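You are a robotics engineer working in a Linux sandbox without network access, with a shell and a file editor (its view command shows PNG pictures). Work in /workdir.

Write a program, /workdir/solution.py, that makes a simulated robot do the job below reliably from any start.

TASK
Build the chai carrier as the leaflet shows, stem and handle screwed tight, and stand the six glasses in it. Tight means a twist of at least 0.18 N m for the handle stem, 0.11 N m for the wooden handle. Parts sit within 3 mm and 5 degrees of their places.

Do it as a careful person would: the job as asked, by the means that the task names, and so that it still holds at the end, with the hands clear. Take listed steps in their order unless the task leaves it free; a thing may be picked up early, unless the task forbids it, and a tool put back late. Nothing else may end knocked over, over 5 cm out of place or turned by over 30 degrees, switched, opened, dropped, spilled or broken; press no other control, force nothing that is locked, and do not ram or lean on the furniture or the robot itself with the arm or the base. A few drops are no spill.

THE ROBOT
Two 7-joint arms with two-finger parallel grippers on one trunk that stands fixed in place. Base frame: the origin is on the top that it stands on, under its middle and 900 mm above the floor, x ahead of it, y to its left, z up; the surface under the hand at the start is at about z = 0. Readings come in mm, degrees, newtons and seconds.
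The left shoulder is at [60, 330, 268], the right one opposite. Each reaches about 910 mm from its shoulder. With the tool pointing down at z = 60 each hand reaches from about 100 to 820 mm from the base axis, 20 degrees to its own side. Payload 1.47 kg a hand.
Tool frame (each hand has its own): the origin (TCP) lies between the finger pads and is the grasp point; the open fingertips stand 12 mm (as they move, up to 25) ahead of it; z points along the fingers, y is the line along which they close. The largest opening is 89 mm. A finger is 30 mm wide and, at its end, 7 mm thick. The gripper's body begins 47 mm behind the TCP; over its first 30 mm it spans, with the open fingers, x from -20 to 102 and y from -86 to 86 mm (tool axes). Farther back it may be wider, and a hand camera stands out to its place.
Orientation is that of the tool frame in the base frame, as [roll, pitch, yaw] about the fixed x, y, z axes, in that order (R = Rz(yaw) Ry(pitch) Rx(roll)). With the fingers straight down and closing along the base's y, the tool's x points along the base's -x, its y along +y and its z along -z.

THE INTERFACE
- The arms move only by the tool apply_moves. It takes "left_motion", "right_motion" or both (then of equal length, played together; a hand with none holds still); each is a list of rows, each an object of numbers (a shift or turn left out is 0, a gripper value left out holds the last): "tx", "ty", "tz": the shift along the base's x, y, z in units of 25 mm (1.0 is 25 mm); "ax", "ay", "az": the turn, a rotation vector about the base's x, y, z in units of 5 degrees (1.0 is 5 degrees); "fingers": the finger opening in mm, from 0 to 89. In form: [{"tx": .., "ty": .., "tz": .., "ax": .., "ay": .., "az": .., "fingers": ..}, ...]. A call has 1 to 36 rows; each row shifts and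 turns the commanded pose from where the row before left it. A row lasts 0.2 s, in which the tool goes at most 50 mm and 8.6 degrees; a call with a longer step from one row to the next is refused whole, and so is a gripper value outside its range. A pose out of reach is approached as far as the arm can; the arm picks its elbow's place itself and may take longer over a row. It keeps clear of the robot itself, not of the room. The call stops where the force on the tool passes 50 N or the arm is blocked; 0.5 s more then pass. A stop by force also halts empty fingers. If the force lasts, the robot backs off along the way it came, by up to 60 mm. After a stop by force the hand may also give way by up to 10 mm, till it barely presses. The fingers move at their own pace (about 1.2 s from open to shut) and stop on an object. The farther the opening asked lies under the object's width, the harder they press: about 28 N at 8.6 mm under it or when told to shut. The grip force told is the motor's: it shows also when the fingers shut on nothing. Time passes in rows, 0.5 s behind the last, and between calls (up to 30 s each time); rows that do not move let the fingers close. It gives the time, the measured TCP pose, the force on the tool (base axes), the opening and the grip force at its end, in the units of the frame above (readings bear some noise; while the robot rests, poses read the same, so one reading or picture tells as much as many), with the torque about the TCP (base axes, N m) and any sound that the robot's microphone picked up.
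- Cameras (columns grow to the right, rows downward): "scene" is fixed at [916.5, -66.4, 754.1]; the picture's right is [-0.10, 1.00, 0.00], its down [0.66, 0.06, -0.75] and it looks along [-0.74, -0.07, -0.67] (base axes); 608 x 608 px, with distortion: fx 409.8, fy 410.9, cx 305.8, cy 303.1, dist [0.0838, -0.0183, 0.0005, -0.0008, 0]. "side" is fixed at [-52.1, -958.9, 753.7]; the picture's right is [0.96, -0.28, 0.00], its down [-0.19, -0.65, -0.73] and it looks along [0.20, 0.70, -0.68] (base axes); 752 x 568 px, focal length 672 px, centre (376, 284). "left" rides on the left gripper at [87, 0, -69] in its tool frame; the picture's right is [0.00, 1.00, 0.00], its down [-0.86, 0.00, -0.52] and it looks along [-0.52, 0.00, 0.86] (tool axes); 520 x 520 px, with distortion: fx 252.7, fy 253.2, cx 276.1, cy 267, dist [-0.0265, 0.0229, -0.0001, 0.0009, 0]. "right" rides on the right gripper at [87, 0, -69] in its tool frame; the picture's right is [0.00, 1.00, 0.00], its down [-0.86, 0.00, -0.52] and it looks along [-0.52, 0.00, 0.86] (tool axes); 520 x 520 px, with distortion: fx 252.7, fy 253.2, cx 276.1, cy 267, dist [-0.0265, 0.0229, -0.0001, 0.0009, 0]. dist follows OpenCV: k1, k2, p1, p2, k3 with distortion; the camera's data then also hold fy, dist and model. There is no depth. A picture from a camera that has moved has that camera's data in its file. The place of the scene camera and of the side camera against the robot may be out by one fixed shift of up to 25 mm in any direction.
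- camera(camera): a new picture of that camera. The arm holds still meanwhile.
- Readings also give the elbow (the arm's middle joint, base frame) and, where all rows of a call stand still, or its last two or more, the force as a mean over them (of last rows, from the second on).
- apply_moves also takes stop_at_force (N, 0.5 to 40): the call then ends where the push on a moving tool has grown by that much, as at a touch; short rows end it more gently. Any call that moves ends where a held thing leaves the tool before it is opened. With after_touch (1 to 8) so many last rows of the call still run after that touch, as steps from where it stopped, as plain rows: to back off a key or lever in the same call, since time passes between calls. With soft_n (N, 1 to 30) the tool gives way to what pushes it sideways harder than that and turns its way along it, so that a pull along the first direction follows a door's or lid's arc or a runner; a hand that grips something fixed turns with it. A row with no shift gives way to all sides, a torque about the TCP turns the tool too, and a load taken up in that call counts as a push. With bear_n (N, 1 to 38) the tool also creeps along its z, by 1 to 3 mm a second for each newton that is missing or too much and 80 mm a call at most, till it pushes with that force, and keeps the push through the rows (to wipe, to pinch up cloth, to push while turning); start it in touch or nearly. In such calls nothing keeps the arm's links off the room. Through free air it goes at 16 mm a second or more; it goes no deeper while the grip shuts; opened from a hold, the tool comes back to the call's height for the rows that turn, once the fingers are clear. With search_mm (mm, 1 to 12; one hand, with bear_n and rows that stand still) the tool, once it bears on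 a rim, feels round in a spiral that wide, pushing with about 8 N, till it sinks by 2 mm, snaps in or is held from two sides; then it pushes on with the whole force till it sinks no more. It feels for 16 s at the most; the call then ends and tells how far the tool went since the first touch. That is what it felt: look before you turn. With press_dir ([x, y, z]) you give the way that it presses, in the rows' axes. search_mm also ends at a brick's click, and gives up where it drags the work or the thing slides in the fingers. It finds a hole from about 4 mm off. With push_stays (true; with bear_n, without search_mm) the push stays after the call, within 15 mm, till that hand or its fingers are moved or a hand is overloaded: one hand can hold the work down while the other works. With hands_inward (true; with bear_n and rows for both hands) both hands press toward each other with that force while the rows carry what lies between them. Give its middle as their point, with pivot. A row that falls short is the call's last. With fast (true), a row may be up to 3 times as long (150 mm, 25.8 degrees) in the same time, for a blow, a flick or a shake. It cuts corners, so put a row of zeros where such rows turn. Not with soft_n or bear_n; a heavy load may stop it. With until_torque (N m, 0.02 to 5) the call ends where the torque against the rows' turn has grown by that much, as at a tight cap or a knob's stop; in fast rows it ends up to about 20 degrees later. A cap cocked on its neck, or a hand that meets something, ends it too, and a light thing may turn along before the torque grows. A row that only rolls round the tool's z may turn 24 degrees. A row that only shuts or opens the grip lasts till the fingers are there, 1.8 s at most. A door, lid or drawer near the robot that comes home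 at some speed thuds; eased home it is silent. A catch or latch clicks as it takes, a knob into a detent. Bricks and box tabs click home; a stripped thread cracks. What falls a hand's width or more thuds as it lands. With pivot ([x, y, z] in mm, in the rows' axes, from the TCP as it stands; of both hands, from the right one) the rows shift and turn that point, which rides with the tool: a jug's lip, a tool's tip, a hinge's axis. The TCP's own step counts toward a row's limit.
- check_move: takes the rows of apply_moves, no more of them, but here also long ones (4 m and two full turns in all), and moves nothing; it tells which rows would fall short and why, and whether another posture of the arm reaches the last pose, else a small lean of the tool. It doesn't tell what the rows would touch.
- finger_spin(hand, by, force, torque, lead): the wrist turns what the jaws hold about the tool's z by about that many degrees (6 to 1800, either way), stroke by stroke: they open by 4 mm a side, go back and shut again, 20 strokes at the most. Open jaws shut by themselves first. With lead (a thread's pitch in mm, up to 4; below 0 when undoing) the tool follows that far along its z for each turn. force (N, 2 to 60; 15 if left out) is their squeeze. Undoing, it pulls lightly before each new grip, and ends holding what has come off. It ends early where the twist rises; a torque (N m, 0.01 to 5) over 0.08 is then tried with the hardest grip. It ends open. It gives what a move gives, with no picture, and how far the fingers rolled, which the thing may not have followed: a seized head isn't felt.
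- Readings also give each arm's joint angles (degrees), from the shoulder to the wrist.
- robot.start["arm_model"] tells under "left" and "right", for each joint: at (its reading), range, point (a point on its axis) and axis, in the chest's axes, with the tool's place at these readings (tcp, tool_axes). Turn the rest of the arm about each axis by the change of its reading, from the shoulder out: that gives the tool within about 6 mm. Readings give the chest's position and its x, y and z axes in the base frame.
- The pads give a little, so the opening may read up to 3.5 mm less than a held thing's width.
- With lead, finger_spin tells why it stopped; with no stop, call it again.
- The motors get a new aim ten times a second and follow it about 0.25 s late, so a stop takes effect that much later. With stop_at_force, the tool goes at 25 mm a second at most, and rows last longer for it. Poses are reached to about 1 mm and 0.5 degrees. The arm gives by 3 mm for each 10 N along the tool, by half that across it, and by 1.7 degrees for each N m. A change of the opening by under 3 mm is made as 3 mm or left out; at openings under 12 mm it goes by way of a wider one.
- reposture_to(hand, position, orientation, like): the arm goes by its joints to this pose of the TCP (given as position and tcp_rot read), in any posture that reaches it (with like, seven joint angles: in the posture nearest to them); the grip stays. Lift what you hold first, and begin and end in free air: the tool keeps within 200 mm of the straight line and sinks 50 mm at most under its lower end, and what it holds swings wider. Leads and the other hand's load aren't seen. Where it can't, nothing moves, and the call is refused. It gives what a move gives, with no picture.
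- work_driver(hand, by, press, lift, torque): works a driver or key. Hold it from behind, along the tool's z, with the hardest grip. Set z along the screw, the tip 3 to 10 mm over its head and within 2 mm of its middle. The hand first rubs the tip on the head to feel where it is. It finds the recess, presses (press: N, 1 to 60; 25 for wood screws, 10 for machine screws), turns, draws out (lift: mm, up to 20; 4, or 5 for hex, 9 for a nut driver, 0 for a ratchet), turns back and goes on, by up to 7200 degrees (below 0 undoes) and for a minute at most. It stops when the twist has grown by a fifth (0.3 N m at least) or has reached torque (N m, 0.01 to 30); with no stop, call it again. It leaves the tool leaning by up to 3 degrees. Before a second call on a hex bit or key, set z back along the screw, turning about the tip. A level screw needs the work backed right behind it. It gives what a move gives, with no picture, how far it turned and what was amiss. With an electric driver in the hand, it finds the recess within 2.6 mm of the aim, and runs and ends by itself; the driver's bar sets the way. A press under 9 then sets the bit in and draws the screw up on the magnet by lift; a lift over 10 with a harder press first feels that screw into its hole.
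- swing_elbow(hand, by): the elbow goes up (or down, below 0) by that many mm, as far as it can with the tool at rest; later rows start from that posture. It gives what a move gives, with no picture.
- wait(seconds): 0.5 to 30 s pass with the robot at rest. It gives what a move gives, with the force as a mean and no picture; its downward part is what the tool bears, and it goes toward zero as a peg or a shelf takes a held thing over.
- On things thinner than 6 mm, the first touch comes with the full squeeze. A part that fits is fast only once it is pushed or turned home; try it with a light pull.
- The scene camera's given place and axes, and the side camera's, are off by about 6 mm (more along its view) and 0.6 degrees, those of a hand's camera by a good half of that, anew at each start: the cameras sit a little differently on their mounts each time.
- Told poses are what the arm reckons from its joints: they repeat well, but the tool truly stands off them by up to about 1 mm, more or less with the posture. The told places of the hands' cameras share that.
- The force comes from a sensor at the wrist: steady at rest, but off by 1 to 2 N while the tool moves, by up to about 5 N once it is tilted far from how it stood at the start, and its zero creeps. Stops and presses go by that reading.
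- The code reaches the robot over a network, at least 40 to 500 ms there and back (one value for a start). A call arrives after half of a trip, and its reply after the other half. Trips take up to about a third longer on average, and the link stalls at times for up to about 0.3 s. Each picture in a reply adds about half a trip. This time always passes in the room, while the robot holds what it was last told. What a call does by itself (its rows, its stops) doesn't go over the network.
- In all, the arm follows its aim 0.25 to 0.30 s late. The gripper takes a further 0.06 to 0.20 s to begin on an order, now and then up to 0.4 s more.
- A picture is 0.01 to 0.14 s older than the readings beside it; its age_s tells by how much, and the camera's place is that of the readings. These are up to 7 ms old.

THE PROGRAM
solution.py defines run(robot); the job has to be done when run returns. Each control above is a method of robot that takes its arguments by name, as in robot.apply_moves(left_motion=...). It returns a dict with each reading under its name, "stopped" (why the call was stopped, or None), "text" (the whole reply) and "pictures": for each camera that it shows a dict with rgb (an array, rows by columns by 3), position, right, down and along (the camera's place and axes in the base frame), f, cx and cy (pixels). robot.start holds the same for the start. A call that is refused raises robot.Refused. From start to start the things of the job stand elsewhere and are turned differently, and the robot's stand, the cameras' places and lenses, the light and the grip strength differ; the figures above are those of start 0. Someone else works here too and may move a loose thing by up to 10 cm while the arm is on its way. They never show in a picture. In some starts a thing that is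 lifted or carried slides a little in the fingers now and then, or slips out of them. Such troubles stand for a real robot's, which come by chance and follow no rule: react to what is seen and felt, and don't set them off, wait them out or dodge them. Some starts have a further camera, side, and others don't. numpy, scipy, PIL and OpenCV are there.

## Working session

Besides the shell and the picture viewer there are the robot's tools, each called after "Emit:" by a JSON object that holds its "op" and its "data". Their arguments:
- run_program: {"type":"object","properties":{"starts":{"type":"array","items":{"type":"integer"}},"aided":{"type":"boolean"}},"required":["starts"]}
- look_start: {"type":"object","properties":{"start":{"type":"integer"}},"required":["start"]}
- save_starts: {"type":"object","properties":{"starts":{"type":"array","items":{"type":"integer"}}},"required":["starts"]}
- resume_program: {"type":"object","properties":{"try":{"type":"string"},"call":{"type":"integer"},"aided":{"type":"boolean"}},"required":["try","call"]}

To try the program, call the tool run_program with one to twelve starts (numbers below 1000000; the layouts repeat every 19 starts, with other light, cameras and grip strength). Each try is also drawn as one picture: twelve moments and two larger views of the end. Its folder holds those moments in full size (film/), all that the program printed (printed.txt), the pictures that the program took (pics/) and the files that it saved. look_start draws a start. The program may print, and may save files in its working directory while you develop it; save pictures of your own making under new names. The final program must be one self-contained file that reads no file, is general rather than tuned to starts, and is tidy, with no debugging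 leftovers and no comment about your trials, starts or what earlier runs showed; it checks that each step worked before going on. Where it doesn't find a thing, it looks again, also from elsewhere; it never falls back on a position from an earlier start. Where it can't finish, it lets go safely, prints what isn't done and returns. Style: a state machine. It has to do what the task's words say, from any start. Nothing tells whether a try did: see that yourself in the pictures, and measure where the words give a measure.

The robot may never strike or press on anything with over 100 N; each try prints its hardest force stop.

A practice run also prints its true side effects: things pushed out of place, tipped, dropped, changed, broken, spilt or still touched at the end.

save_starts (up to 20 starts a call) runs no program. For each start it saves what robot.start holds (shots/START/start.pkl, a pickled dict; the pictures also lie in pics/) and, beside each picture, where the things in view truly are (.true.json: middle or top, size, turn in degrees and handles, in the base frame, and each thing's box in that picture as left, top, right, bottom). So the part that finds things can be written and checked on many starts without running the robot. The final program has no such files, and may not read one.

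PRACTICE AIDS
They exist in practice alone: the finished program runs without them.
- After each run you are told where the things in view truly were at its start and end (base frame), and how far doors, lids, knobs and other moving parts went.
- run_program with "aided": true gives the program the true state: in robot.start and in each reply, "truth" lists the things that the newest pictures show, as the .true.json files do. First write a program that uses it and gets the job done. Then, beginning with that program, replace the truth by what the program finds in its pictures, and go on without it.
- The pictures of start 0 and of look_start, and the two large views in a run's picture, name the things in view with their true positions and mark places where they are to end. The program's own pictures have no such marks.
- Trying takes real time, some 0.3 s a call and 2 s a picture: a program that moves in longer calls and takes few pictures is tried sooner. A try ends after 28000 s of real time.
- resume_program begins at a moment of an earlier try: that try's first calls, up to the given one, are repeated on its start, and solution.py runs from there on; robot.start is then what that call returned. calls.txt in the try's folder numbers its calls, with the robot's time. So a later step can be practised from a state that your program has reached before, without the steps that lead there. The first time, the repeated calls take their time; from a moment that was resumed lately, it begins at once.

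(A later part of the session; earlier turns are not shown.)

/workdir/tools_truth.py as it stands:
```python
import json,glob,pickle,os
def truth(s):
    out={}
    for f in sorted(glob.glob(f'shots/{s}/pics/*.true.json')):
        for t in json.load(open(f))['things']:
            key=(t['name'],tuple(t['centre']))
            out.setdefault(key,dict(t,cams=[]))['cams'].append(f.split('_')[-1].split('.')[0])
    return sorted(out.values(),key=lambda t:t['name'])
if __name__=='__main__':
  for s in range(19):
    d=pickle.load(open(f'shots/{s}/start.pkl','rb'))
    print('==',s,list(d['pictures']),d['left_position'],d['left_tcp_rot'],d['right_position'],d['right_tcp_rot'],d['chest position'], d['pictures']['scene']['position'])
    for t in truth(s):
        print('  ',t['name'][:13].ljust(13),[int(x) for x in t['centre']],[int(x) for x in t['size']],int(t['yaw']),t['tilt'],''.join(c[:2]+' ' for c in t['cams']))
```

```bash
cd /workdir; sed -i "s/for x in t\['size'\]/for x in t.get('size',[])/; s/int(t\['yaw'\]),t\['tilt'\]/t.get('yaw'),t.get('tilt')/" tools_truth.py; python3 tools_truth.py | sed -n '/== 14/,$p'; python3 - <<'E'
import pickle, numpy as np
from PIL import Image
for cam in ['scene','side','left','right']:
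    ims=[]
    for s in range(19):
        d=pickle.load(open(f'shots/{s}/start.pkl','rb'))
        p=d['pictures'][cam]
        if cam in('scene','side'): print(cam,s,p['position'],p['along'],p['f'],p['rgb'].shape)
        ims.append(Image.fromarray(p['rgb']).resize((400,400*p['rgb'].shape[0]//p['rgb'].shape[1])))
    W=Image.new('RGB',(2000,1600))
    for i,im in enumerate(ims): W.paste(im,((i%5)*400,(i//5)*400))
    W.save(f'/tmp/all_{cam}.png')
E
```

```text
== 14 ['scene', 'right', 'left', 'side'] [523.4, 35.3, 294.2] [-180.0, 0.0, -180.0] [372.9, -273.6, 308.3] [-179.9, -0.1, 180.0] [0.1, -0.0, 268.0] [  508.7 -1119.1   862.4]
   brass pillar  [429, -280, 36] [14, 14, 60] 90.0 0 le ri sc si 
   brass pillar  [429, -320, 36] [14, 14, 60] 90.0 0 le ri sc si 
   brass pillar  [429, -360, 36] [14, 14, 60] 90.0 0 le ri sc si 
   brass pillar  [429, -400, 36] [14, 14, 60] 90.0 0 le ri sc si 
   carrier base  [276, -99, 39] [260, 168, 78] -92.0 0 le ri sc si 
   chai glass    [333, 246, 43] [58, 57, 85] 14.0 0 le ri sc si 
   chai glass    [193, 105, 43] [58, 57, 85] 94.0 0 le ri sc si 
   chai glass    [406, 115, 43] [58, 57, 85] -90.0 0 le ri sc si 
   chai glass    [420, -127, 43] [58, 57, 85] 14.0 0 le ri sc si 
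   chai glass    [422, 255, 43] [58, 57, 85] 99.0 0 le ri sc si 
   chai glass    [109, 84, 43] [58, 57, 85] -90.0 0 le ri sc si 
   glass rack    [262, -394, 23] [260, 168, 6] -98.0 0 le ri sc si 
   handle stem   [113, -85, 13] [27, 27, 90] -94.0 91 le ri sc si 
   leaflet       [593, 65, 133] [420, 193, 265] -87.0 0 le ri sc si 
   spray bottle  [767, 6, 225] [] None None le ri sc si 
   wooden handle [429, -452, 32] [80, 24, 32] 0.0 0 le ri sc si 
== 15 ['scene', 'right', 'left', 'side'] [415.6, 203.8, 254.4] [-180.0, 0.0, 180.0] [371.9, -122.0, 314.3] [179.9, 0.0, -180.0] [-0.0, 0.1, 267.8] [ 732.6 -998.3  899.7]
   brass pillar  [429, -280, 36] [14, 14, 60] 90.0 0 le ri sc si 
   brass pillar  [429, -320, 36] [14, 14, 60] 90.0 0 le ri sc si 
   brass pillar  [429, -360, 36] [14, 14, 60] 90.0 0 le ri sc si 
   brass pillar  [429, -400, 36] [14, 14, 60] 90.0 0 le ri sc si 
   carrier base  [255, -114, 39] [260, 168, 78] -83.0 0 le ri sc si 
   chai glass    [261, 97, 43] [58, 57, 85] 105.0 0 le ri sc si 
   chai glass    [314, 233, 43] [58, 57, 85] 57.0 0 le ri sc si 
   chai glass    [272, 357, 43] [58, 57, 85] 153.0 0 le ri sc si 
   chai glass    [77, 141, 43] [58, 57, 85] -77.0 0 le ri sc si 
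   chai glass    [417, -54, 43] [58, 57, 85] -53.0 0 le ri sc si 
   chai glass    [373, 82, 43] [58, 57, 85] 102.0 0 le ri sc si 
   glass rack    [211, -417, 23] [260, 168, 6] -94.0 0 le ri sc si 
   handle stem   [401, 313, 13] [27, 27, 90] 80.0 91 le ri sc si 
   leaflet       [604, 36, 133] [420, 193, 265] -94.0 0 le ri sc si 
   watering can  [650, -320, 105] [329, 108, 209] 160.0 0 le ri sc si 
   wooden handle [429, -452, 32] [80, 24, 32] 0.0 0 le ri sc si 
== 16 ['scene', 'right', 'left', 'side'] [368.1, 133.4, 334.3] [-180.0, 0.0, -180.0] [373.2, -118.2, 326.8] [-180.0, 0.0, -179.9] [-0.1, 0.2, 267.9] [-283.6  309.3  818.8]
   brass pillar  [429, -280, 36] [14, 14, 60] 90.0 0 le ri sc si 
   brass pillar  [429, -320, 36] [14, 14, 60] 90.0 0 le ri sc si 
   brass pillar  [429, -360, 36] [14, 14, 60] 90.0 0 le ri sc si 
   brass pillar  [429, -400, 36] [14, 14, 60] 90.0 0 le ri sc si 
   carrier base  [274, -100, 39] [260, 168, 78] -90.0 0 le ri sc si 
   chai glass    [207, 93, 43] [58, 57, 85] -107.0 0 le ri sc si 
   chai glass    [98, -146, 43] [58, 57, 85] 59.0 0 le ri sc si 
   chai glass    [421, -86, 43] [58, 57, 85] 4.0 0 le ri sc si 
   chai glass    [371, 301, 43] [58, 57, 85] -25.0 0 le ri sc si 
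   chai glass    [358, 111, 43] [58, 57, 85] 93.0 0 le ri sc si 
   chai glass    [122, 210, 43] [58, 57, 85] -116.0 0 le ri sc si 
   glass rack    [245, -421, 23] [260, 168, 6] -80.0 0 le ri sc si 
   handle stem   [293, 173, 13] [27, 27, 90] -98.0 91 le ri sc si 
   leaflet       [590, 34, 133] [420, 193, 265] -83.0 0 le ri sc si 
   watering can  [650, -320, 105] [329, 108, 209] 160.0 0 le ri sc si 
   wooden handle [429, -452, 32] [80, 24, 32] 0.0 0 le ri sc si 
== 17 ['scene', 'right', 'left', 'side'] [461.0, -39.3, 233.5] [-180.0, 0.0, 180.0] [185.3, -710.6, 282.8] [180.0, -0.1, -180.0] [-0.0, -0.2, 267.9] [  736.8 -1020.9  1051.3]
   brass pillar  [377, -437, 36] [14, 14, 60] 89.0 0 le ri sc si 
   brass pillar  [377, -477, 36] [14, 14, 60] 89.0 0 le ri sc si 
   brass pillar  [376, -517, 36] [14, 14, 60] 89.0 0 le ri sc si 
   brass pillar  [376, -557, 36] [14, 14, 60] 89.0 0 le ri sc si 
   carrier base  [254, -256, 39] [260, 168, 78] -88.0 0 le ri sc si 
   chai glass    [92, -198, 43] [58, 57, 85] -150.0 0 le ri sc si 
   chai glass    [258, -64, 43] [58, 57, 85] 12.0 0 le ri sc si 
   chai glass    [273, 43, 43] [58, 57, 85] 103.0 0 le ri sc si 
   chai glass    [354, -52, 43] [58, 57, 85] 140.0 0 le ri sc si 
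   chai glass    [338, 133, 43] [58, 57, 85] 34.0 0 le ri sc si 
   chai glass    [133, 27, 43] [58, 57, 85] 140.0 0 le ri sc si 
   glass rack    [144, -587, 23] [260, 168, 6] -60.0 0 le ri sc si 
   handle stem   [125, -84, 13] [27, 27, 90] 52.0 91 le ri sc si 
   leaflet       [529, -69, 133] [420, 193, 265] -90.0 0 le ri sc si 
   plate rest    [144, -587, 10] [90, 180, 20] -60.0 0 le ri sc si 
   wooden handle [375, -609, 32] [80, 24, 32] -1.0 0 le ri sc si 
== 18 ['scene', 'right', 'left', 'side'] [430.3, 169.2, 290.2] [-180.0, 0.0, -180.0] [370.6, -126.2, 338.6] [180.0, 0.0, 180.0] [-0.1, 0.1, 267.9] [ 333.  -877.3  698. ]
   brass pillar  [429, -280, 36] [14, 14, 60] 90.0 0 le ri sc si 
   brass pillar  [429, -320, 36] [14, 14, 60] 90.0 0 le ri sc si 
   brass pillar  [429, -360, 36] [14, 14, 60] 90.0 0 le ri sc si 
   brass pillar  [429, -400, 36] [14, 14, 60] 90.0 0 le ri sc si 
   carrier base  [255, -117, 39] [260, 168, 78] 169.0 0 le ri sc si 
   chai glass    [236, 109, 43] [58, 57, 85] -179.0 0 le ri sc si 
   chai glass    [116, 50, 43] [58, 57, 85] 38.0 0 le ri sc si 
   chai glass    [366, 122, 43] [58, 57, 85] 179.0 0 le ri sc si 
   chai glass    [122, 215, 43] [58, 57, 85] 45.0 0 le ri sc si 
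   chai glass    [247, 285, 43] [58, 57, 85] 82.0 0 le ri sc si 
   chai glass    [370, 221, 43] [58, 57, 85] 111.0 0 le ri sc si 
   glass rack    [255, -385, 23] [260, 168, 6] -77.0 0 le ri sc si 
   handle stem   [262, 189, 13] [27, 27, 90] 146.0 91 le ri sc si 
   leaflet       [580, 134, 133] [420, 193, 265] -90.0 0 le ri sc si 
   spray bottle  [767, 6, 225] [] None None le ri sc si 
   wooden handle [429, -452, 32] [80, 24, 32] 0.0 0 le ri sc si 
scene 0 [916.5 -66.4 754.1] [-0.7429 -0.0719 -0.6655] 409.8 (608, 608, 3)
scene 1 [  602.8 -1057.2   835.8] [-0.2615  0.7627 -0.5915] 804.4 (608, 608, 3)
scene 2 [-113.3  224.5  842. ] [ 0.3878 -0.4702 -0.7928] 635.0 (608, 608, 3)
scene 3 [-151.3  421.9  952.1] [ 0.4151 -0.3669 -0.8325] 742.9 (608, 608, 3)
scene 4 [ 724.8 -661.1  680.6] [-0.4516  0.6025 -0.6581] 580.8 (608, 608, 3)
scene 5 [ 984.2  461.5 1135.5] [-0.5369 -0.3265 -0.7779] 714.0 (608, 608, 3)
scene 6 [ 897.6 -338.7  790.9] [-0.679   0.2314 -0.6967] 492.9 (608, 608, 3)
scene 7 [ 934.3 -437.9  732.8] [-0.6897  0.228  -0.6873] 550.4 (608, 608, 3)
scene 8 [885.7 301.4 656.7] [-0.6557 -0.4657 -0.5943] 528.4 (608, 608, 3)
scene 9 [ 686.6 -738.6  791.8] [-0.4174  0.5393 -0.7314] 535.5 (608, 608, 3)
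scene 10 [ 675.8 -604.6  903.6] [-0.4744  0.3082 -0.8246] 482.1 (608, 608, 3)
scene 11 [-198.9  291.9  863.4] [ 0.4842 -0.4183 -0.7685] 653.4 (608, 608, 3)
scene 12 [-245.   341.6  791.5] [ 0.5497 -0.4977 -0.6709] 791.1 (608, 608, 3)
scene 13 [898.6 -36.4 774.9] [-0.7044 -0.088  -0.7043] 503.1 (608, 608, 3)
scene 14 [  508.7 -1119.1   862.4] [-0.1767  0.7495 -0.638 ] 804.4 (608, 608, 3)
scene 15 [ 732.6 -998.3  899.7] [-0.3426  0.6873 -0.6405] 804.4 (608, 608, 3)
scene 16 [-283.6  309.3  818.8] [ 0.6055 -0.3254 -0.7262] 596.7 (608, 608, 3)
scene 17 [  736.8 -1020.9  1051.3] [-0.3882  0.5327 -0.752 ] 804.4 (608, 608, 3)
scene 18 [ 333.  -877.3  698. ] [-0.0942  0.75   -0.6547] 588.5 (608, 608, 3)
side 0 [ -52.1 -958.9  753.7] [ 0.2048  0.7029 -0.6811] 672.0 (568, 752, 3)
side 1 [-1031.4  1335.2  1296.8] [ 0.6161 -0.5781 -0.535 ] 780.3 (568, 752, 3)
side 2 [1164.1    2.5 1004.2] [-0.7381 -0.1856 -0.6486] 780.3 (568, 752, 3)
side 3 [ 913.7 -127.   783.5] [-0.7223  0.1001 -0.6844] 629.7 (568, 752, 3)
side 4 [-126.9 -169.2 1021. ] [ 0.3888  0.08   -0.9178] 721.3 (568, 752, 3)
side 5 [ -23.8 -205.4 1089.2] [ 0.2695  0.2754 -0.9228] 719.2 (568, 752, 3)
side 6 [ -254.1 -1529.3  1020.5] [ 0.2649  0.8034 -0.5333] 780.3 (568, 752, 3)
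side 7 [-204.3  262.6  880.1] [ 0.5178 -0.4175 -0.7467] 746.2 (568, 752, 3)
side 8 [  56.1   95.2 1091.8] [ 0.2108 -0.1841 -0.96  ] 662.5 (568, 752, 3)
side 9 [-231.2  235.6  913.3] [ 0.4573 -0.329  -0.8262] 558.7 (568, 752, 3)
side 10 [-242.3  159.8  903.3] [ 0.4607 -0.3055 -0.8333] 780.3 (568, 752, 3)
side 11 [ 693.2 -514.5  893.6] [-0.4836  0.2979 -0.8231] 537.2 (568, 752, 3)
side 12 [ 927.3 -477.   790.2] [-0.6416  0.2787 -0.7146] 665.5 (568, 752, 3)
side 13 [125.8 674.1 536.3] [ 0.2851 -0.8188 -0.4983] 739.8 (568, 752, 3)
side 14 [ -95.  -722.6 1191.9] [ 0.3296  0.4667 -0.8207] 780.3 (568, 752, 3)
side 15 [ -54.1  211.1 1057.7] [ 0.2518 -0.1771 -0.9514] 564.3 (568, 752, 3)
side 16 [ 856.9 -614.8  635.5] [-0.6123  0.5141 -0.6006] 678.6 (568, 752, 3)
side 17 [-317.5  310.6 1215.7] [ 0.4201 -0.4076 -0.8108] 780.3 (568, 752, 3)
side 18 [ -17.    50.7 1094.3] [ 0.2386  0.001  -0.9711] 598.4 (568, 752, 3)
```

View /tmp/all_scene.png

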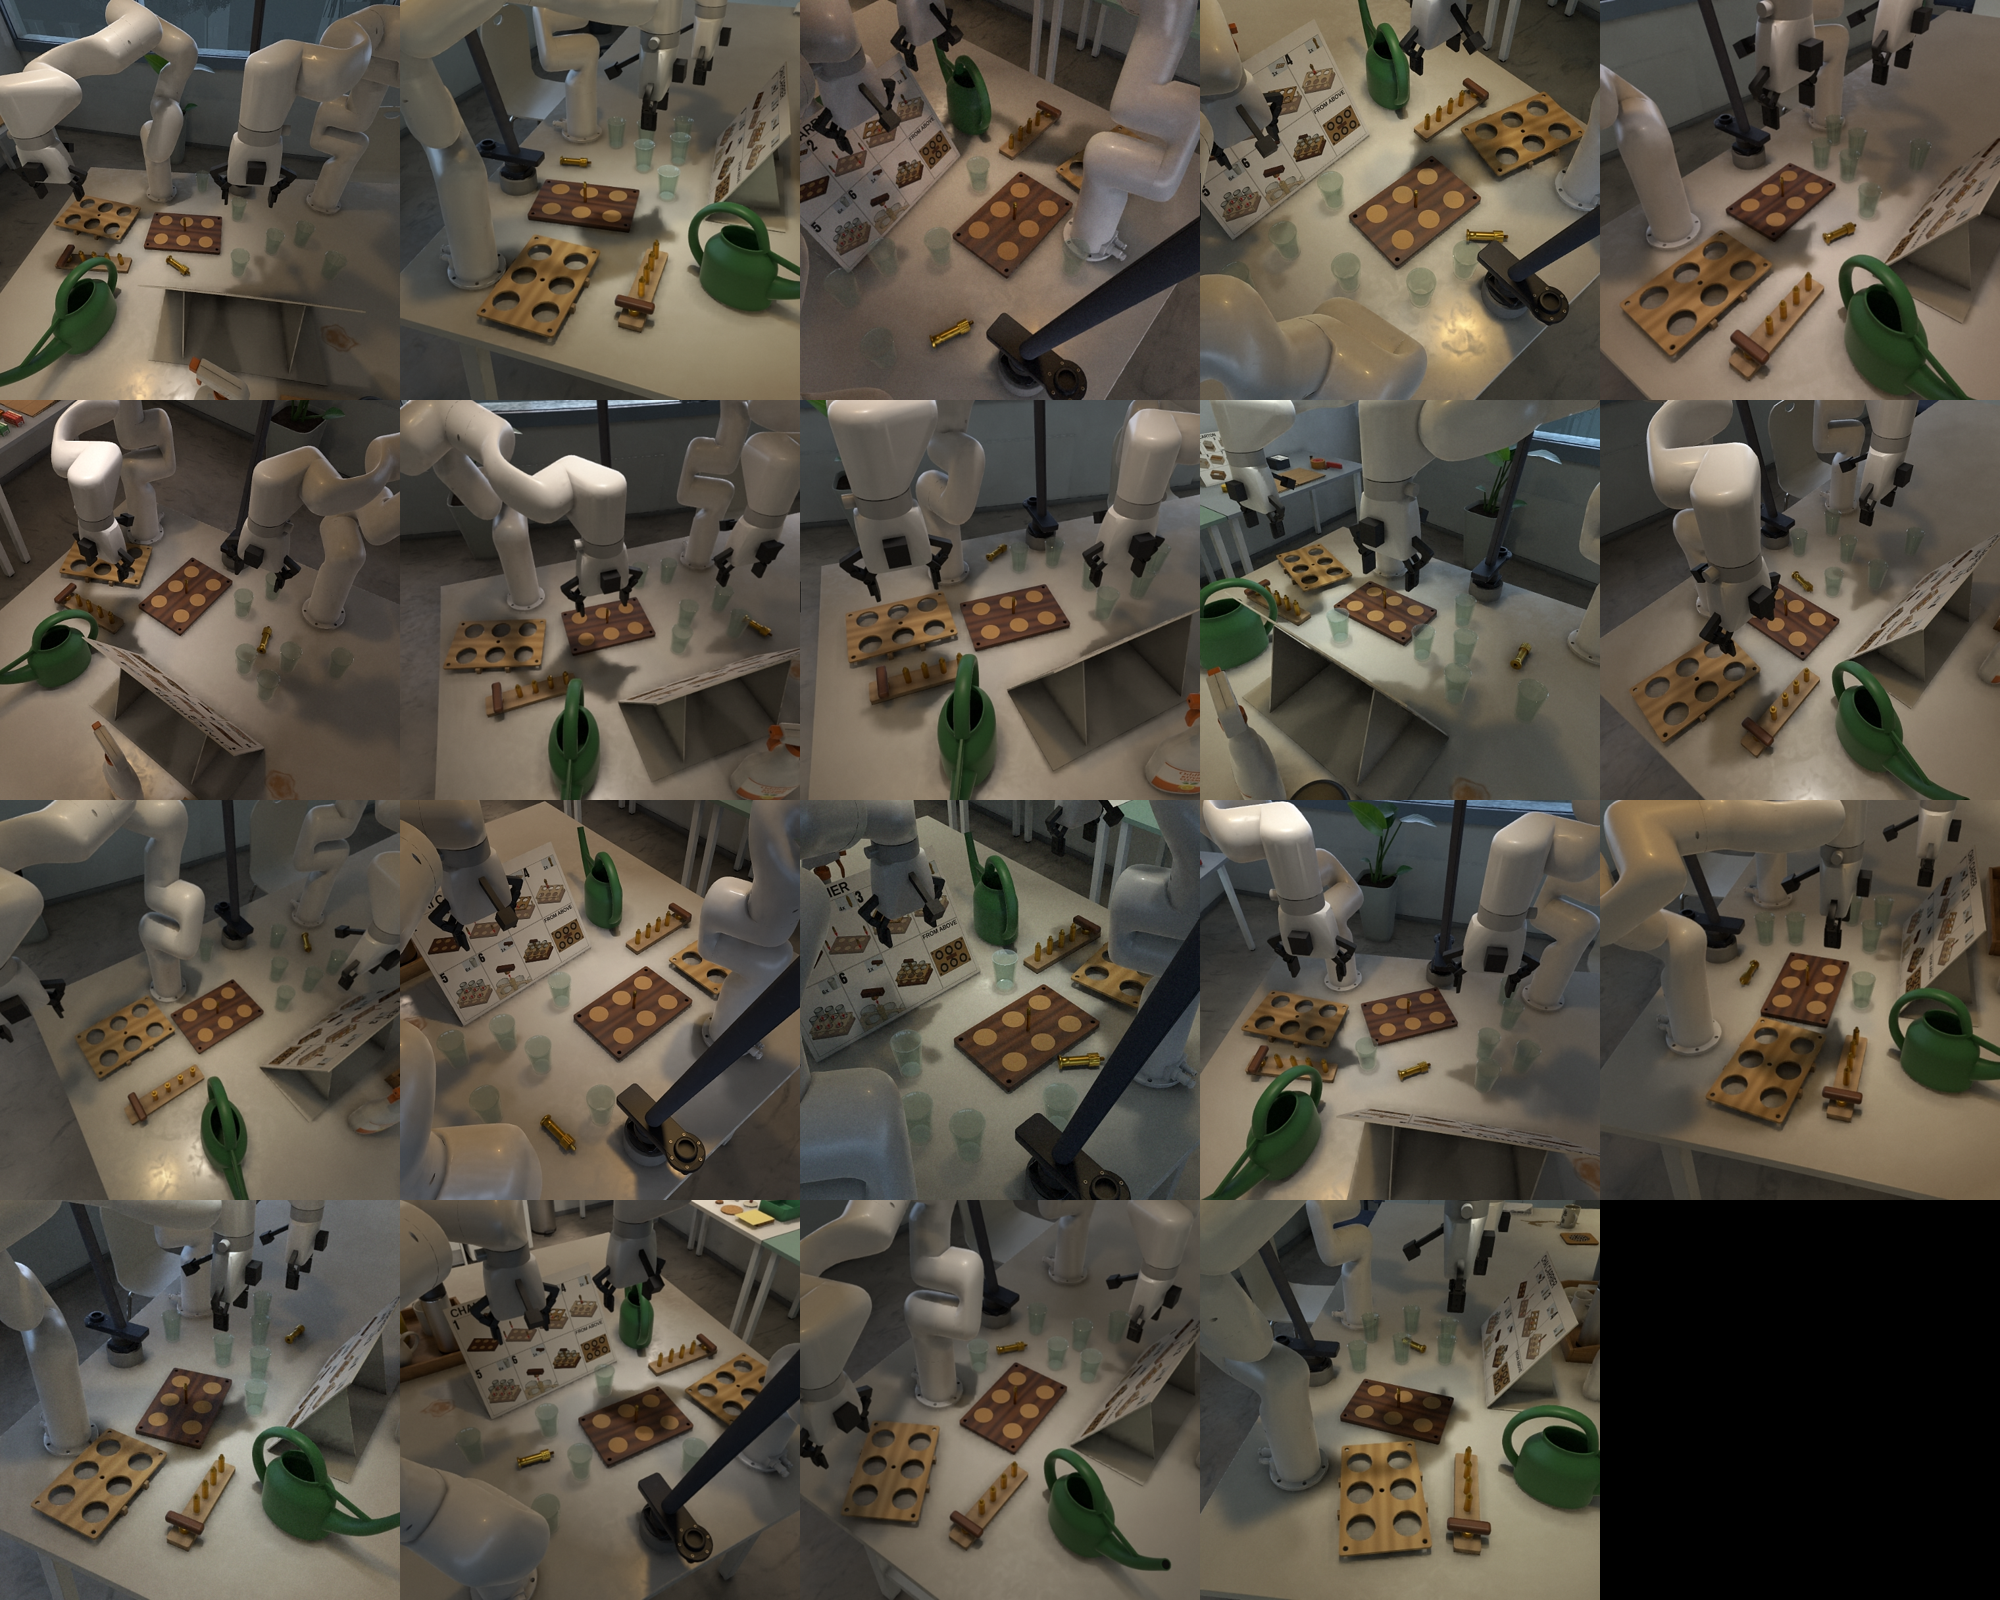

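```bash
mkdir -p /workdir/dev; cd /workdir; cat > dev/base.py <<'E'
import numpy as np, cv2, pickle
from scipy.spatial.transform import Rotation as Rot
np.set_printoptions(precision=2,suppress=True,linewidth=160)
def down(yaw=0.):
    return Rot.from_euler('z',yaw,degrees=True).as_matrix()@np.diag([-1.,1,-1])
def rot(ax,d): return Rot.from_rotvec(np.array(ax,float)/np.linalg.norm(ax)*np.radians(d)).as_matrix()
class B:
    def __init__(s,robot):
        s.r=robot; s.last=robot.start; s.shots=[]
    def pose(s,h):
        return np.array(s.last[h+'_position'],float),Rot.from_euler('xyz',s.last[h+'_tcp_rot'],degrees=True).as_matrix()
    def rep(s,h,tag=''):
        l=s.last
        print(tag,'t',l['clock'],h,l[h+'_position'],l[h+'_tcp_rot'],'F',l[h+'_wrist_force'],'T',l[h+'_torque'],'w',l[h+'_gripper_width'],l[h+'_finger_force'],'J',l[h+'_joint angles'],l['stopped'])
    def rows(s,h,rows,**k):
        s.last=s.r.apply_moves(**{h+'_motion':rows},**k); return s.last
    def go(s,h,p=None,R=None,f=None,v=40,w=8,tail=0,**k):
        p0,R0=s.pose(h)
        p=p0 if p is None else np.array(p,float); R=R0 if R is None else R
        d=p-p0; rv=np.degrees(Rot.from_matrix(R@R0.T).as_rotvec())
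        n=max(1,int(np.ceil(max(np.linalg.norm(d)/v,np.linalg.norm(rv)/w))))
        row=dict(zip(['tx','ty','tz','ax','ay','az'],map(float,list(d/n/25)+list(rv/n/5))))
        if f is not None: row['fingers']=float(f)
        rows=[dict(row) for _ in range(n)]+[{} for _ in range(tail)]
        while rows:
            s.rows(h,rows[:36],**k); rows=rows[36:]
            if s.last['stopped']: break
        s.rep(h,'go')
        return s.last
    def grip(s,h,f):
        s.rows(h,[{'fingers':float(f)}]); s.rep(h,'grip'); return s.last
    def pic(s,c,name):
        r=s.r.camera(camera=c); p=r['pictures'][c]; s.last=r if c+'_position' in r else s.last
        d=dict(p); d['read']={k:v for k,v in r.items() if k not in('pictures','text')}
        pickle.dump(d,open(name+'.pkl','wb'))
        cv2.imwrite(name+'.png',p['rgb'][:,:,::-1])
        return p
CAM=np.array([87,0,-69.]); ALONG=np.array([-.5175,0,.8557])
def look(target,dist,yaw=0,pitch=0):
    """TCP pose with the camera looking at the target; pitch 0 looks straight down"""
    R=rot([0,0,1],yaw)@rot([0,1,0],31.15-pitch)@down(0)
    c=np.array(target,float)-R@ALONG*dist
    return c-R@CAM,R
E
cat > dev/e1.py <<'E'
def run(robot):
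    b=B(robot)
    print([m for m in dir(robot) if not m.startswith('_')])
    r=b.go('left',[400,-20,330]); print(r['text']); print(r.keys(), r['pictures'].keys())
    for i,(y,z,x) in enumerate([(-21,130,575),(130,190,610),(30,190,610),(-70,190,610),(-170,190,610),(-170,70,540),(-70,70,540),(30,70,540),(130,70,540)]):
        p,R=look([x,y,z],300 if i==0 else 175,0,55)
        b.go('left',p,R); b.pic('left',f'leaf{i}')
    b.go('left',[400,100,330],down(0))
    p,R=look([429,-460,30],230,0,35); b.go('right',p,R); b.pic('right','board')
    p,R=look([429,-552,30],170,0,60); b.go('right',p+[0,0,10],R); b.pic('right','handle')
    b.go('right',[350,-450,250],down(0))
    p,R=look([235,-527,25],300,0,10); b.go('right',p,R); b.pic('right','rack')
    p,R=look([274,-200,25],300,0,10); b.go('right',p,R); b.pic('right','base')
    p,R=look([420,-199,13],170,0,20); b.go('right',p,R); b.pic('right','stem')
    r=robot.camera(camera='scene'); print(r['text']); print(r.keys())
E
cat dev/base.py dev/e1.py > solution.py
```

```text
(no output)
```

Emit:
{"op": "run_program", "data": {"starts": [0], "aided": true}}

```text
start 0: the program ran to its end; ended at 33 s after 32 calls; force stops 0; side effects: none; picture: runs/002_start0/film.png
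truly, at the start (base frame, mm): carrier base middle [274.0, -200.0, 39.0], turned -90.0 degrees; glass rack middle [235.0, -527.0, 23.0], turned -101.0 degrees; brass pillar middle [429.0, -380.0, 36.0], turned 90.0 degrees; brass pillar middle [429.0, -420.0, 36.0], turned 90.0 degrees; brass pillar middle [429.0, -460.0, 36.0], turned 90.0 degrees; brass pillar middle [429.0, -500.0, 36.0], turned 90.0 degrees; chai glass middle [25.0, -160.0, 43.0], turned -34.0 degrees; chai glass middle [417.0, -12.0, 43.0], turned 159.0 degrees; chai glass middle [178.0, -12.0, 43.0], turned -57.0 degrees; chai glass middle [397.0, 263.0, 43.0], turned 88.0 degrees; chai glass middle [278.0, 202.0, 43.0], turned 43.0 degrees; chai glass middle [322.0, 101.0, 43.0], turned -10.0 degrees; handle stem middle [420.0, -199.0, 13.0], turned 58.0 degrees; wooden handle middle [429.0, -552.0, 32.0], turned 0.0 degrees; parts board middle [429.0, -470.0, 12.0], turned -90.0 degrees; leaflet middle [591.0, -21.0, 133.0], turned -91.0 degrees
truly, at the end (base frame, mm): carrier base middle [274.0, -200.0, 39.0], turned -90.0 degrees; glass rack middle [235.0, -527.0, 23.0], turned -101.0 degrees; brass pillar middle [429.0, -380.0, 36.0], turned 90.0 degrees; brass pillar middle [429.0, -420.0, 36.0], turned 90.0 degrees; brass pillar middle [429.0, -460.0, 36.0], turned 90.0 degrees; brass pillar middle [429.0, -500.0, 36.0], turned 90.0 degrees; chai glass middle [25.0, -160.0, 43.0], turned -34.0 degrees; chai glass middle [417.0, -12.0, 43.0], turned 159.0 degrees; chai glass middle [178.0, -12.0, 43.0], turned -57.0 degrees; chai glass middle [397.0, 263.0, 43.0], turned 88.0 degrees; chai glass middle [278.0, 202.0, 43.0], turned 43.0 degrees; chai glass middle [322.0, 101.0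, 43.0], turned -10.0 degrees; handle stem middle [420.0, -199.0, 13.0], turned 58.0 degrees; wooden handle middle [429.0, -552.0, 32.0], turned 0.0 degrees; leaflet middle [591.0, -21.0, 133.0], turned -91.0 degrees; parts board middle [429.0, -470.0, 12.0], turned -90.0 degrees
truly, parts that move: spray bottle trigger turns from 0 (shut) to 20 (open) degrees: -0 at the start, -0 to -0 on the way, -0 at the end
.3] [179.9, 23.7, -179.9] F [-0.2, -0.4, 0.2] T [0.06, -0.02, 0.05] w 88.8 0.0 J [24.9, 0.1, -1.1, 119.0, -14.7, 40.0, -146.5] None
go t 6.3 left [574.2, 29.8, 262.3] [179.8, 23.7, 179.9] F [-0.1, -0.1, 0.1] T [0.01, 0.0, 0.02] w 88.8 0.1 J [30.4, 9.4, 3.9, 106.7, -19.5, 45.6, -134.5] None
go t 7.9 left [574.5, -70.2, 262.2] [-179.6, 24.1, 180.0] F [-0.4, -0.6, 0.3] T [0.06, -0.03, 0.05] w 88.8 0.0 J [36.8, 21.5, 6.7, 90.0, -23.3, 52.4, -125.7] None
go t 9.5 left [574.0, -170.1, 263.3] [-180.0, 23.9, -179.7] F [-0.4, 0.0, 0.2] T [-0.01, -0.04, 0.02] w 88.8 0.1 J [44.9, 39.3, 7.6, 61.8, -25.5, 65.4, -121.6] None
go t 11.3 left [503.6, -170.0, 142.1] [-180.0, 24.0, 179.7] F [-0.1, 0.0, 0.5] T [-0.02, 0.01, 0.01] w 88.8 0.0 J [49.9, 33.9, 4.1, 89.6, -30.4, 45.6, -107.8] None
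go t 13.0 left [503.9, -70.1, 142.8] [-179.8, 23.5, -179.9] F [-0.4, 0.1, 0.3] T [-0.01, -0.05, 0.02] w 88.8 0.1 J [42.6, 20.2, 3.6, 111.0, -31.3, 36.0, -110.7] None
go t 14.6 left [504.2, 29.7, 142.4] [-179.8, 24.0, -180.0] F [-0.2, 0.1, 0.2] T [0.0, 0.0, 0.01] w 88.8 0.1 J [35.2, 8.9, 1.4, 127.7, -32.2, 27.3, -116.7] None
go t 16.4 left [504.3, 129.7, 142.0] [179.5, 24.0, 179.9] F [0.0, 0.1, 0.4] T [-0.01, 0.03, 0.02] w 88.8 0.1 J [27.9, 0.1, -2.6, 139.8, -30.2, 21.0, -128.2] None
go t 18.6 left [399.1, 99.7, 329.8] [-179.9, 0.1, 180.0] F [-0.2, -0.2, 0.5] T [0.03, -0.01, 0.01] w 88.8 0.0 J [38.2, -13.6, -3.6, 114.5, -0.8, 79.0, -145.1] None
go t 20.1 right [388.2, -460.0, 154.9] [179.9, 3.6, 179.7] F [-0.1, 0.1, -0.1] T [-0.01, -0.02, 0.01] w 88.8 0.0 J [-62.9, -24.8, 40.1, 149.1, 23.0, 49.3, 140.3] None
go t 21.9 right [391.3, -552.7, 107.1] [-179.8, 29.1, -179.8] F [0.0, -0.7, 1.0] T [0.1, 0.1, 0.05] w 88.8 0.1 J [-51.5, -9.7, 16.9, 155.3, 64.9, 20.6, 86.4] None
go t 24.7 right [350.9, -448.8, 250.0] [179.8, 0.2, 179.9] F [0.1, 0.0, -0.1] T [0.0, 0.0, 0.0] w 88.8 0.0 J [-61.7, -38.3, 32.0, 141.6, 20.3, 73.3, 138.5] None
go t 26.2 right [238.6, -527.4, 224.6] [179.8, -21.2, -179.9] F [-0.1, 0.3, -0.7] T [-0.06, 0.02, 0.02] w 88.8 0.0 J [-72.3, -31.1, 30.7, 141.9, 0.0, 80.4, 132.7] None
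go t 29.8 right [278.4, -200.7, 224.6] [-179.6, -21.2, 180.0] F [-0.2, 0.1, -0.9] T [-0.04, 0.02, 0.02] w 88.8 0.0 J [-49.7, -53.7, 55.2, 137.2, 35.8, 103.4, 164.1] None
go t 32.0 right [433.6, -198.3, 88.1] [179.8, -11.5, -179.9] F [-0.1, 0.2, -0.3] T [-0.05, -0.01, 0.01] w 88.8 0.1 J [-84.1, -45.9, 94.5, 128.7, 50.4, 72.2, 159.8] None
taken
dict_keys(['stopped', 'text', 'taken', 'truth', 'pictures'])
```

```bash
cd /workdir; ls runs/002_start0 runs/002_start0/*/; head -60 runs/002_start0/printed.txt; cat runs/002_start0/calls.txt | cut -c1-200 | head; cd runs/002_start0; python3 - <<'E'
from PIL import Image
import glob
W=Image.new('RGB',(2080,1040))
import os
def f(n): return glob.glob(f'**/{n}.png',recursive=True)[0]
for k,i in enumerate([1,2,3,4,8,7,6,5]):
    W.paste(Image.open(f(f'leaf{i}')).rotate(180),((k%4)*520,(k//4)*520))
W.save('/tmp/leaf.png')
Image.open(f('leaf0')).rotate(180).resize((1300,1300),Image.LANCZOS).save('/tmp/leaf0.png')
E
```

```text
runs/002_start0:
base.pkl
base.png
board.pkl
board.png
calls.txt
film
film.png
handle.pkl
handle.png
leaf0.pkl
leaf0.png
leaf1.pkl
leaf1.png
leaf2.pkl
leaf2.png
leaf3.pkl
leaf3.png
leaf4.pkl
leaf4.png
leaf5.pkl
leaf5.png
leaf6.pkl
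leaf6.png
leaf7.pkl
leaf7.png
leaf8.pkl
leaf8.png
pics
printed.txt
rack.pkl
rack.png
solution.py
stem.pkl
stem.png

runs/002_start0/film/:
00_0s.png
01_6s.png
02_6s.png
03_11s.png
04_17s.png
05_17s.png
06_22s.png
07_22s.png
08_30s.png
09_32s.png
10_32s.png
11_33s.png

runs/002_start0/pics/:
000_left.json
000_left.png
000_right.json
000_right.png
000_scene.json
000_scene.png
000_side.json
000_side.png
003_left.json
003_left.png
005_left.json
005_left.png
008_left.json
008_left.png
010_left.json
010_left.png
012_left.json
012_left.png
014_left.json
014_left.png
017_left.json
017_left.png
019_left.json
019_left.png
021_left.json
021_left.png
025_right.json
025_right.png
028_right.json
028_right.png
031_right.json
031_right.png
034_right.json
034_right.png
036_right.json
036_right.png
037_scene.json
037_scene.png
['Refused', 'start']
go t 1.2 left [399.9, -19.8, 330.3] [-180.0, 0.1, 180.0] F [-0.2, 0.1, 0.0] T [-0.01, -0.02, 0.0] w 88.8 0.1 J [35.9, 1.7, 10.1, 98.2, -0.4, 80.1, -133.9] None
clock: 1.2
left_position: [399.9, -19.8, 330.3]
left_tcp_rot: [-180.0, 0.1, 180.0]
left_wrist_force: [-0.2, 0.1, 0.0]
left_torque: [-0.01, -0.02, 0.0]
left_gripper_width: 88.8
left_finger_force: 0.1
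left_joint angles: [35.9, 1.7, 10.1, 98.2, -0.4, 80.1, -133.9]
left_elbow: [103.0, 287.1, 558.8]
right_position: [406.4, -496.4, 279.0]
right_tcp_rot: [180.0, 0.1, 179.9]
right_wrist_force: [0.0, 0.0, 0.0]
right_torque: [0.0, 0.0, 0.0]
right_gripper_width: 88.8
right_finger_force: 0.0
right_joint angles: [-68.8, -23.4, 36.8, 126.6, 14.5, 73.0, 141.5]
right_elbow: [60.7, -246.0, 553.9]
left joints allow a turn about the tool's z of: [40.0, -300.0]
chest position: [-0.1, -0.1, 267.9]
chest axes: [[1.0, 0.0, 0.0], [0.0, 1.0, 0.0], [0.0, 0.0, 1.0]]
dict_keys(['stopped', 'text', 'clock', 'left_position', 'left_tcp_rot', 'left_wrist_force', 'left_torque', 'left_gripper_width', 'left_finger_force', 'left_joint angles', 'left_elbow', 'right_position', 'right_tcp_rot', 'right_wrist_force', 'right_torque', 'right_gripper_width', 'right_finger_force', 'right_joint angles', 'right_elbow', "left joints allow a turn about the tool's z of", 'chest position', 'chest axes', 'truth', 'pictures']) dict_keys([])
go t 2.6 left [437.1, -21.6, 275.3] [179.9, 23.8, -180.0] F [-0.2, 0.5, 0.6] T [-0.07, 0.01, 0.0] w 88.8 0.1 J [36.6, -3.9, 12.4, 119.3, -22.1, 50.7, -118.8] None
go t 4.8 left [573.9, 131.2, 261.3] [179.9, 23.7, -179.9] F [-0.2, -0.4, 0.2] T [0.06, -0.02, 0.05] w 88.8 0.0 J [24.9, 0.1, -1.1, 119.0, -14.7, 40.0, -146.5] None
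go t 6.3 left [574.2, 29.8, 262.3] [179.8, 23.7, 179.9] F [-0.1, -0.1, 0.1] T [0.01, 0.0, 0.02] w 88.8 0.1 J [30.4, 9.4, 3.9, 106.7, -19.5, 45.6, -134.5] None
go t 7.9 left [574.5, -70.2, 262.2] [-179.6, 24.1, 180.0] F [-0.4, -0.6, 0.3] T [0.06, -0.03, 0.05] w 88.8 0.0 J [36.8, 21.5, 6.7, 90.0, -23.3, 52.4, -125.7] None
go t 9.5 left [574.0, -170.1, 263.3] [-180.0, 23.9, -179.7] F [-0.4, 0.0, 0.2] T [-0.01, -0.04, 0.02] w 88.8 0.1 J [44.9, 39.3, 7.6, 61.8, -25.5, 65.4, -121.6] None
go t 11.3 left [503.6, -170.0, 142.1] [-180.0, 24.0, 179.7] F [-0.1, 0.0, 0.5] T [-0.02, 0.01, 0.01] w 88.8 0.0 J [49.9, 33.9, 4.1, 89.6, -30.4, 45.6, -107.8] None
go t 13.0 left [503.9, -70.1, 142.8] [-179.8, 23.5, -179.9] F [-0.4, 0.1, 0.3] T [-0.01, -0.05, 0.02] w 88.8 0.1 J [42.6, 20.2, 3.6, 111.0, -31.3, 36.0, -110.7] None
go t 14.6 left [504.2, 29.7, 142.4] [-179.8, 24.0, -180.0] F [-0.2, 0.1, 0.2] T [0.0, 0.0, 0.01] w 88.8 0.1 J [35.2, 8.9, 1.4, 127.7, -32.2, 27.3, -116.7] None
go t 16.4 left [504.3, 129.7, 142.0] [179.5, 24.0, 179.9] F [0.0, 0.1, 0.4] T [-0.01, 0.03, 0.02] w 88.8 0.1 J [27.9, 0.1, -2.6, 139.8, -30.2, 21.0, -128.2] None
go t 18.6 left [399.1, 99.7, 329.8] [-179.9, 0.1, 180.0] F [-0.2, -0.2, 0.5] T [0.03, -0.01, 0.01] w 88.8 0.0 J [38.2, -13.6, -3.6, 114.5, -0.8, 79.0, -145.1] None
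go t 20.1 right [388.2, -460.0, 154.9] [179.9, 3.6, 179.7] F [-0.1, 0.1, -0.1] T [-0.01, -0.02, 0.01] w 88.8 0.0 J [-62.9, -24.8, 40.1, 149.1, 23.0, 49.3, 140.3] None
go t 21.9 right [391.3, -552.7, 107.1] [-179.8, 29.1, -179.8] F [0.0, -0.7, 1.0] T [0.1, 0.1, 0.05] w 88.8 0.1 J [-51.5, -9.7, 16.9, 155.3, 64.9, 20.6, 86.4] None
go t 24.7 right [350.9, -448.8, 250.0] [179.8, 0.2, 179.9] F [0.1, 0.0, -0.1] T [0.0, 0.0, 0.0] w 88.8 0.0 J [-61.7, -38.3, 32.0, 141.6, 20.3, 73.3, 138.5] None
go t 26.2 right [238.6, -527.4, 224.6] [179.8, -21.2, -179.9] F [-0.1, 0.3, -0.7] T [-0.06, 0.02, 0.02] w 88.8 0.0 J [-72.3, -31.1, 30.7, 141.9, 0.0, 80.4, 132.7] None
go t 29.8 right [278.4, -200.7, 224.6] [-179.6, -21.2, 180.0] F [-0.2, 0.1, -0.9] T [-0.04, 0.02, 0.02] w 88.8 0.0 J [-49.7, -53.7, 55.2, 137.2, 35.8, 103.4, 164.1] None
go t 32.0 right [433.6, -198.3, 88.1] [179.8, -11.5, -179.9] F [-0.1, 0.2, -0.3] T [-0.05, -0.01, 0.01] w 88.8 0.1 J [-84.1, -45.9, 94.5, 128.7, 50.4, 72.2, 159.8] None
taken
dict_keys(['stopped', 'text', 'taken', 'truth', 'pictures'])
1 1.2 s apply_moves
2 2.6 s apply_moves
3 2.7 s camera
4 4.8 s apply_moves
5 4.9 s camera
6 6.3 s apply_moves
7 6.5 s camera
8 7.9 s apply_moves
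9 8.1 s camera
10 9.5 s apply_moves
```

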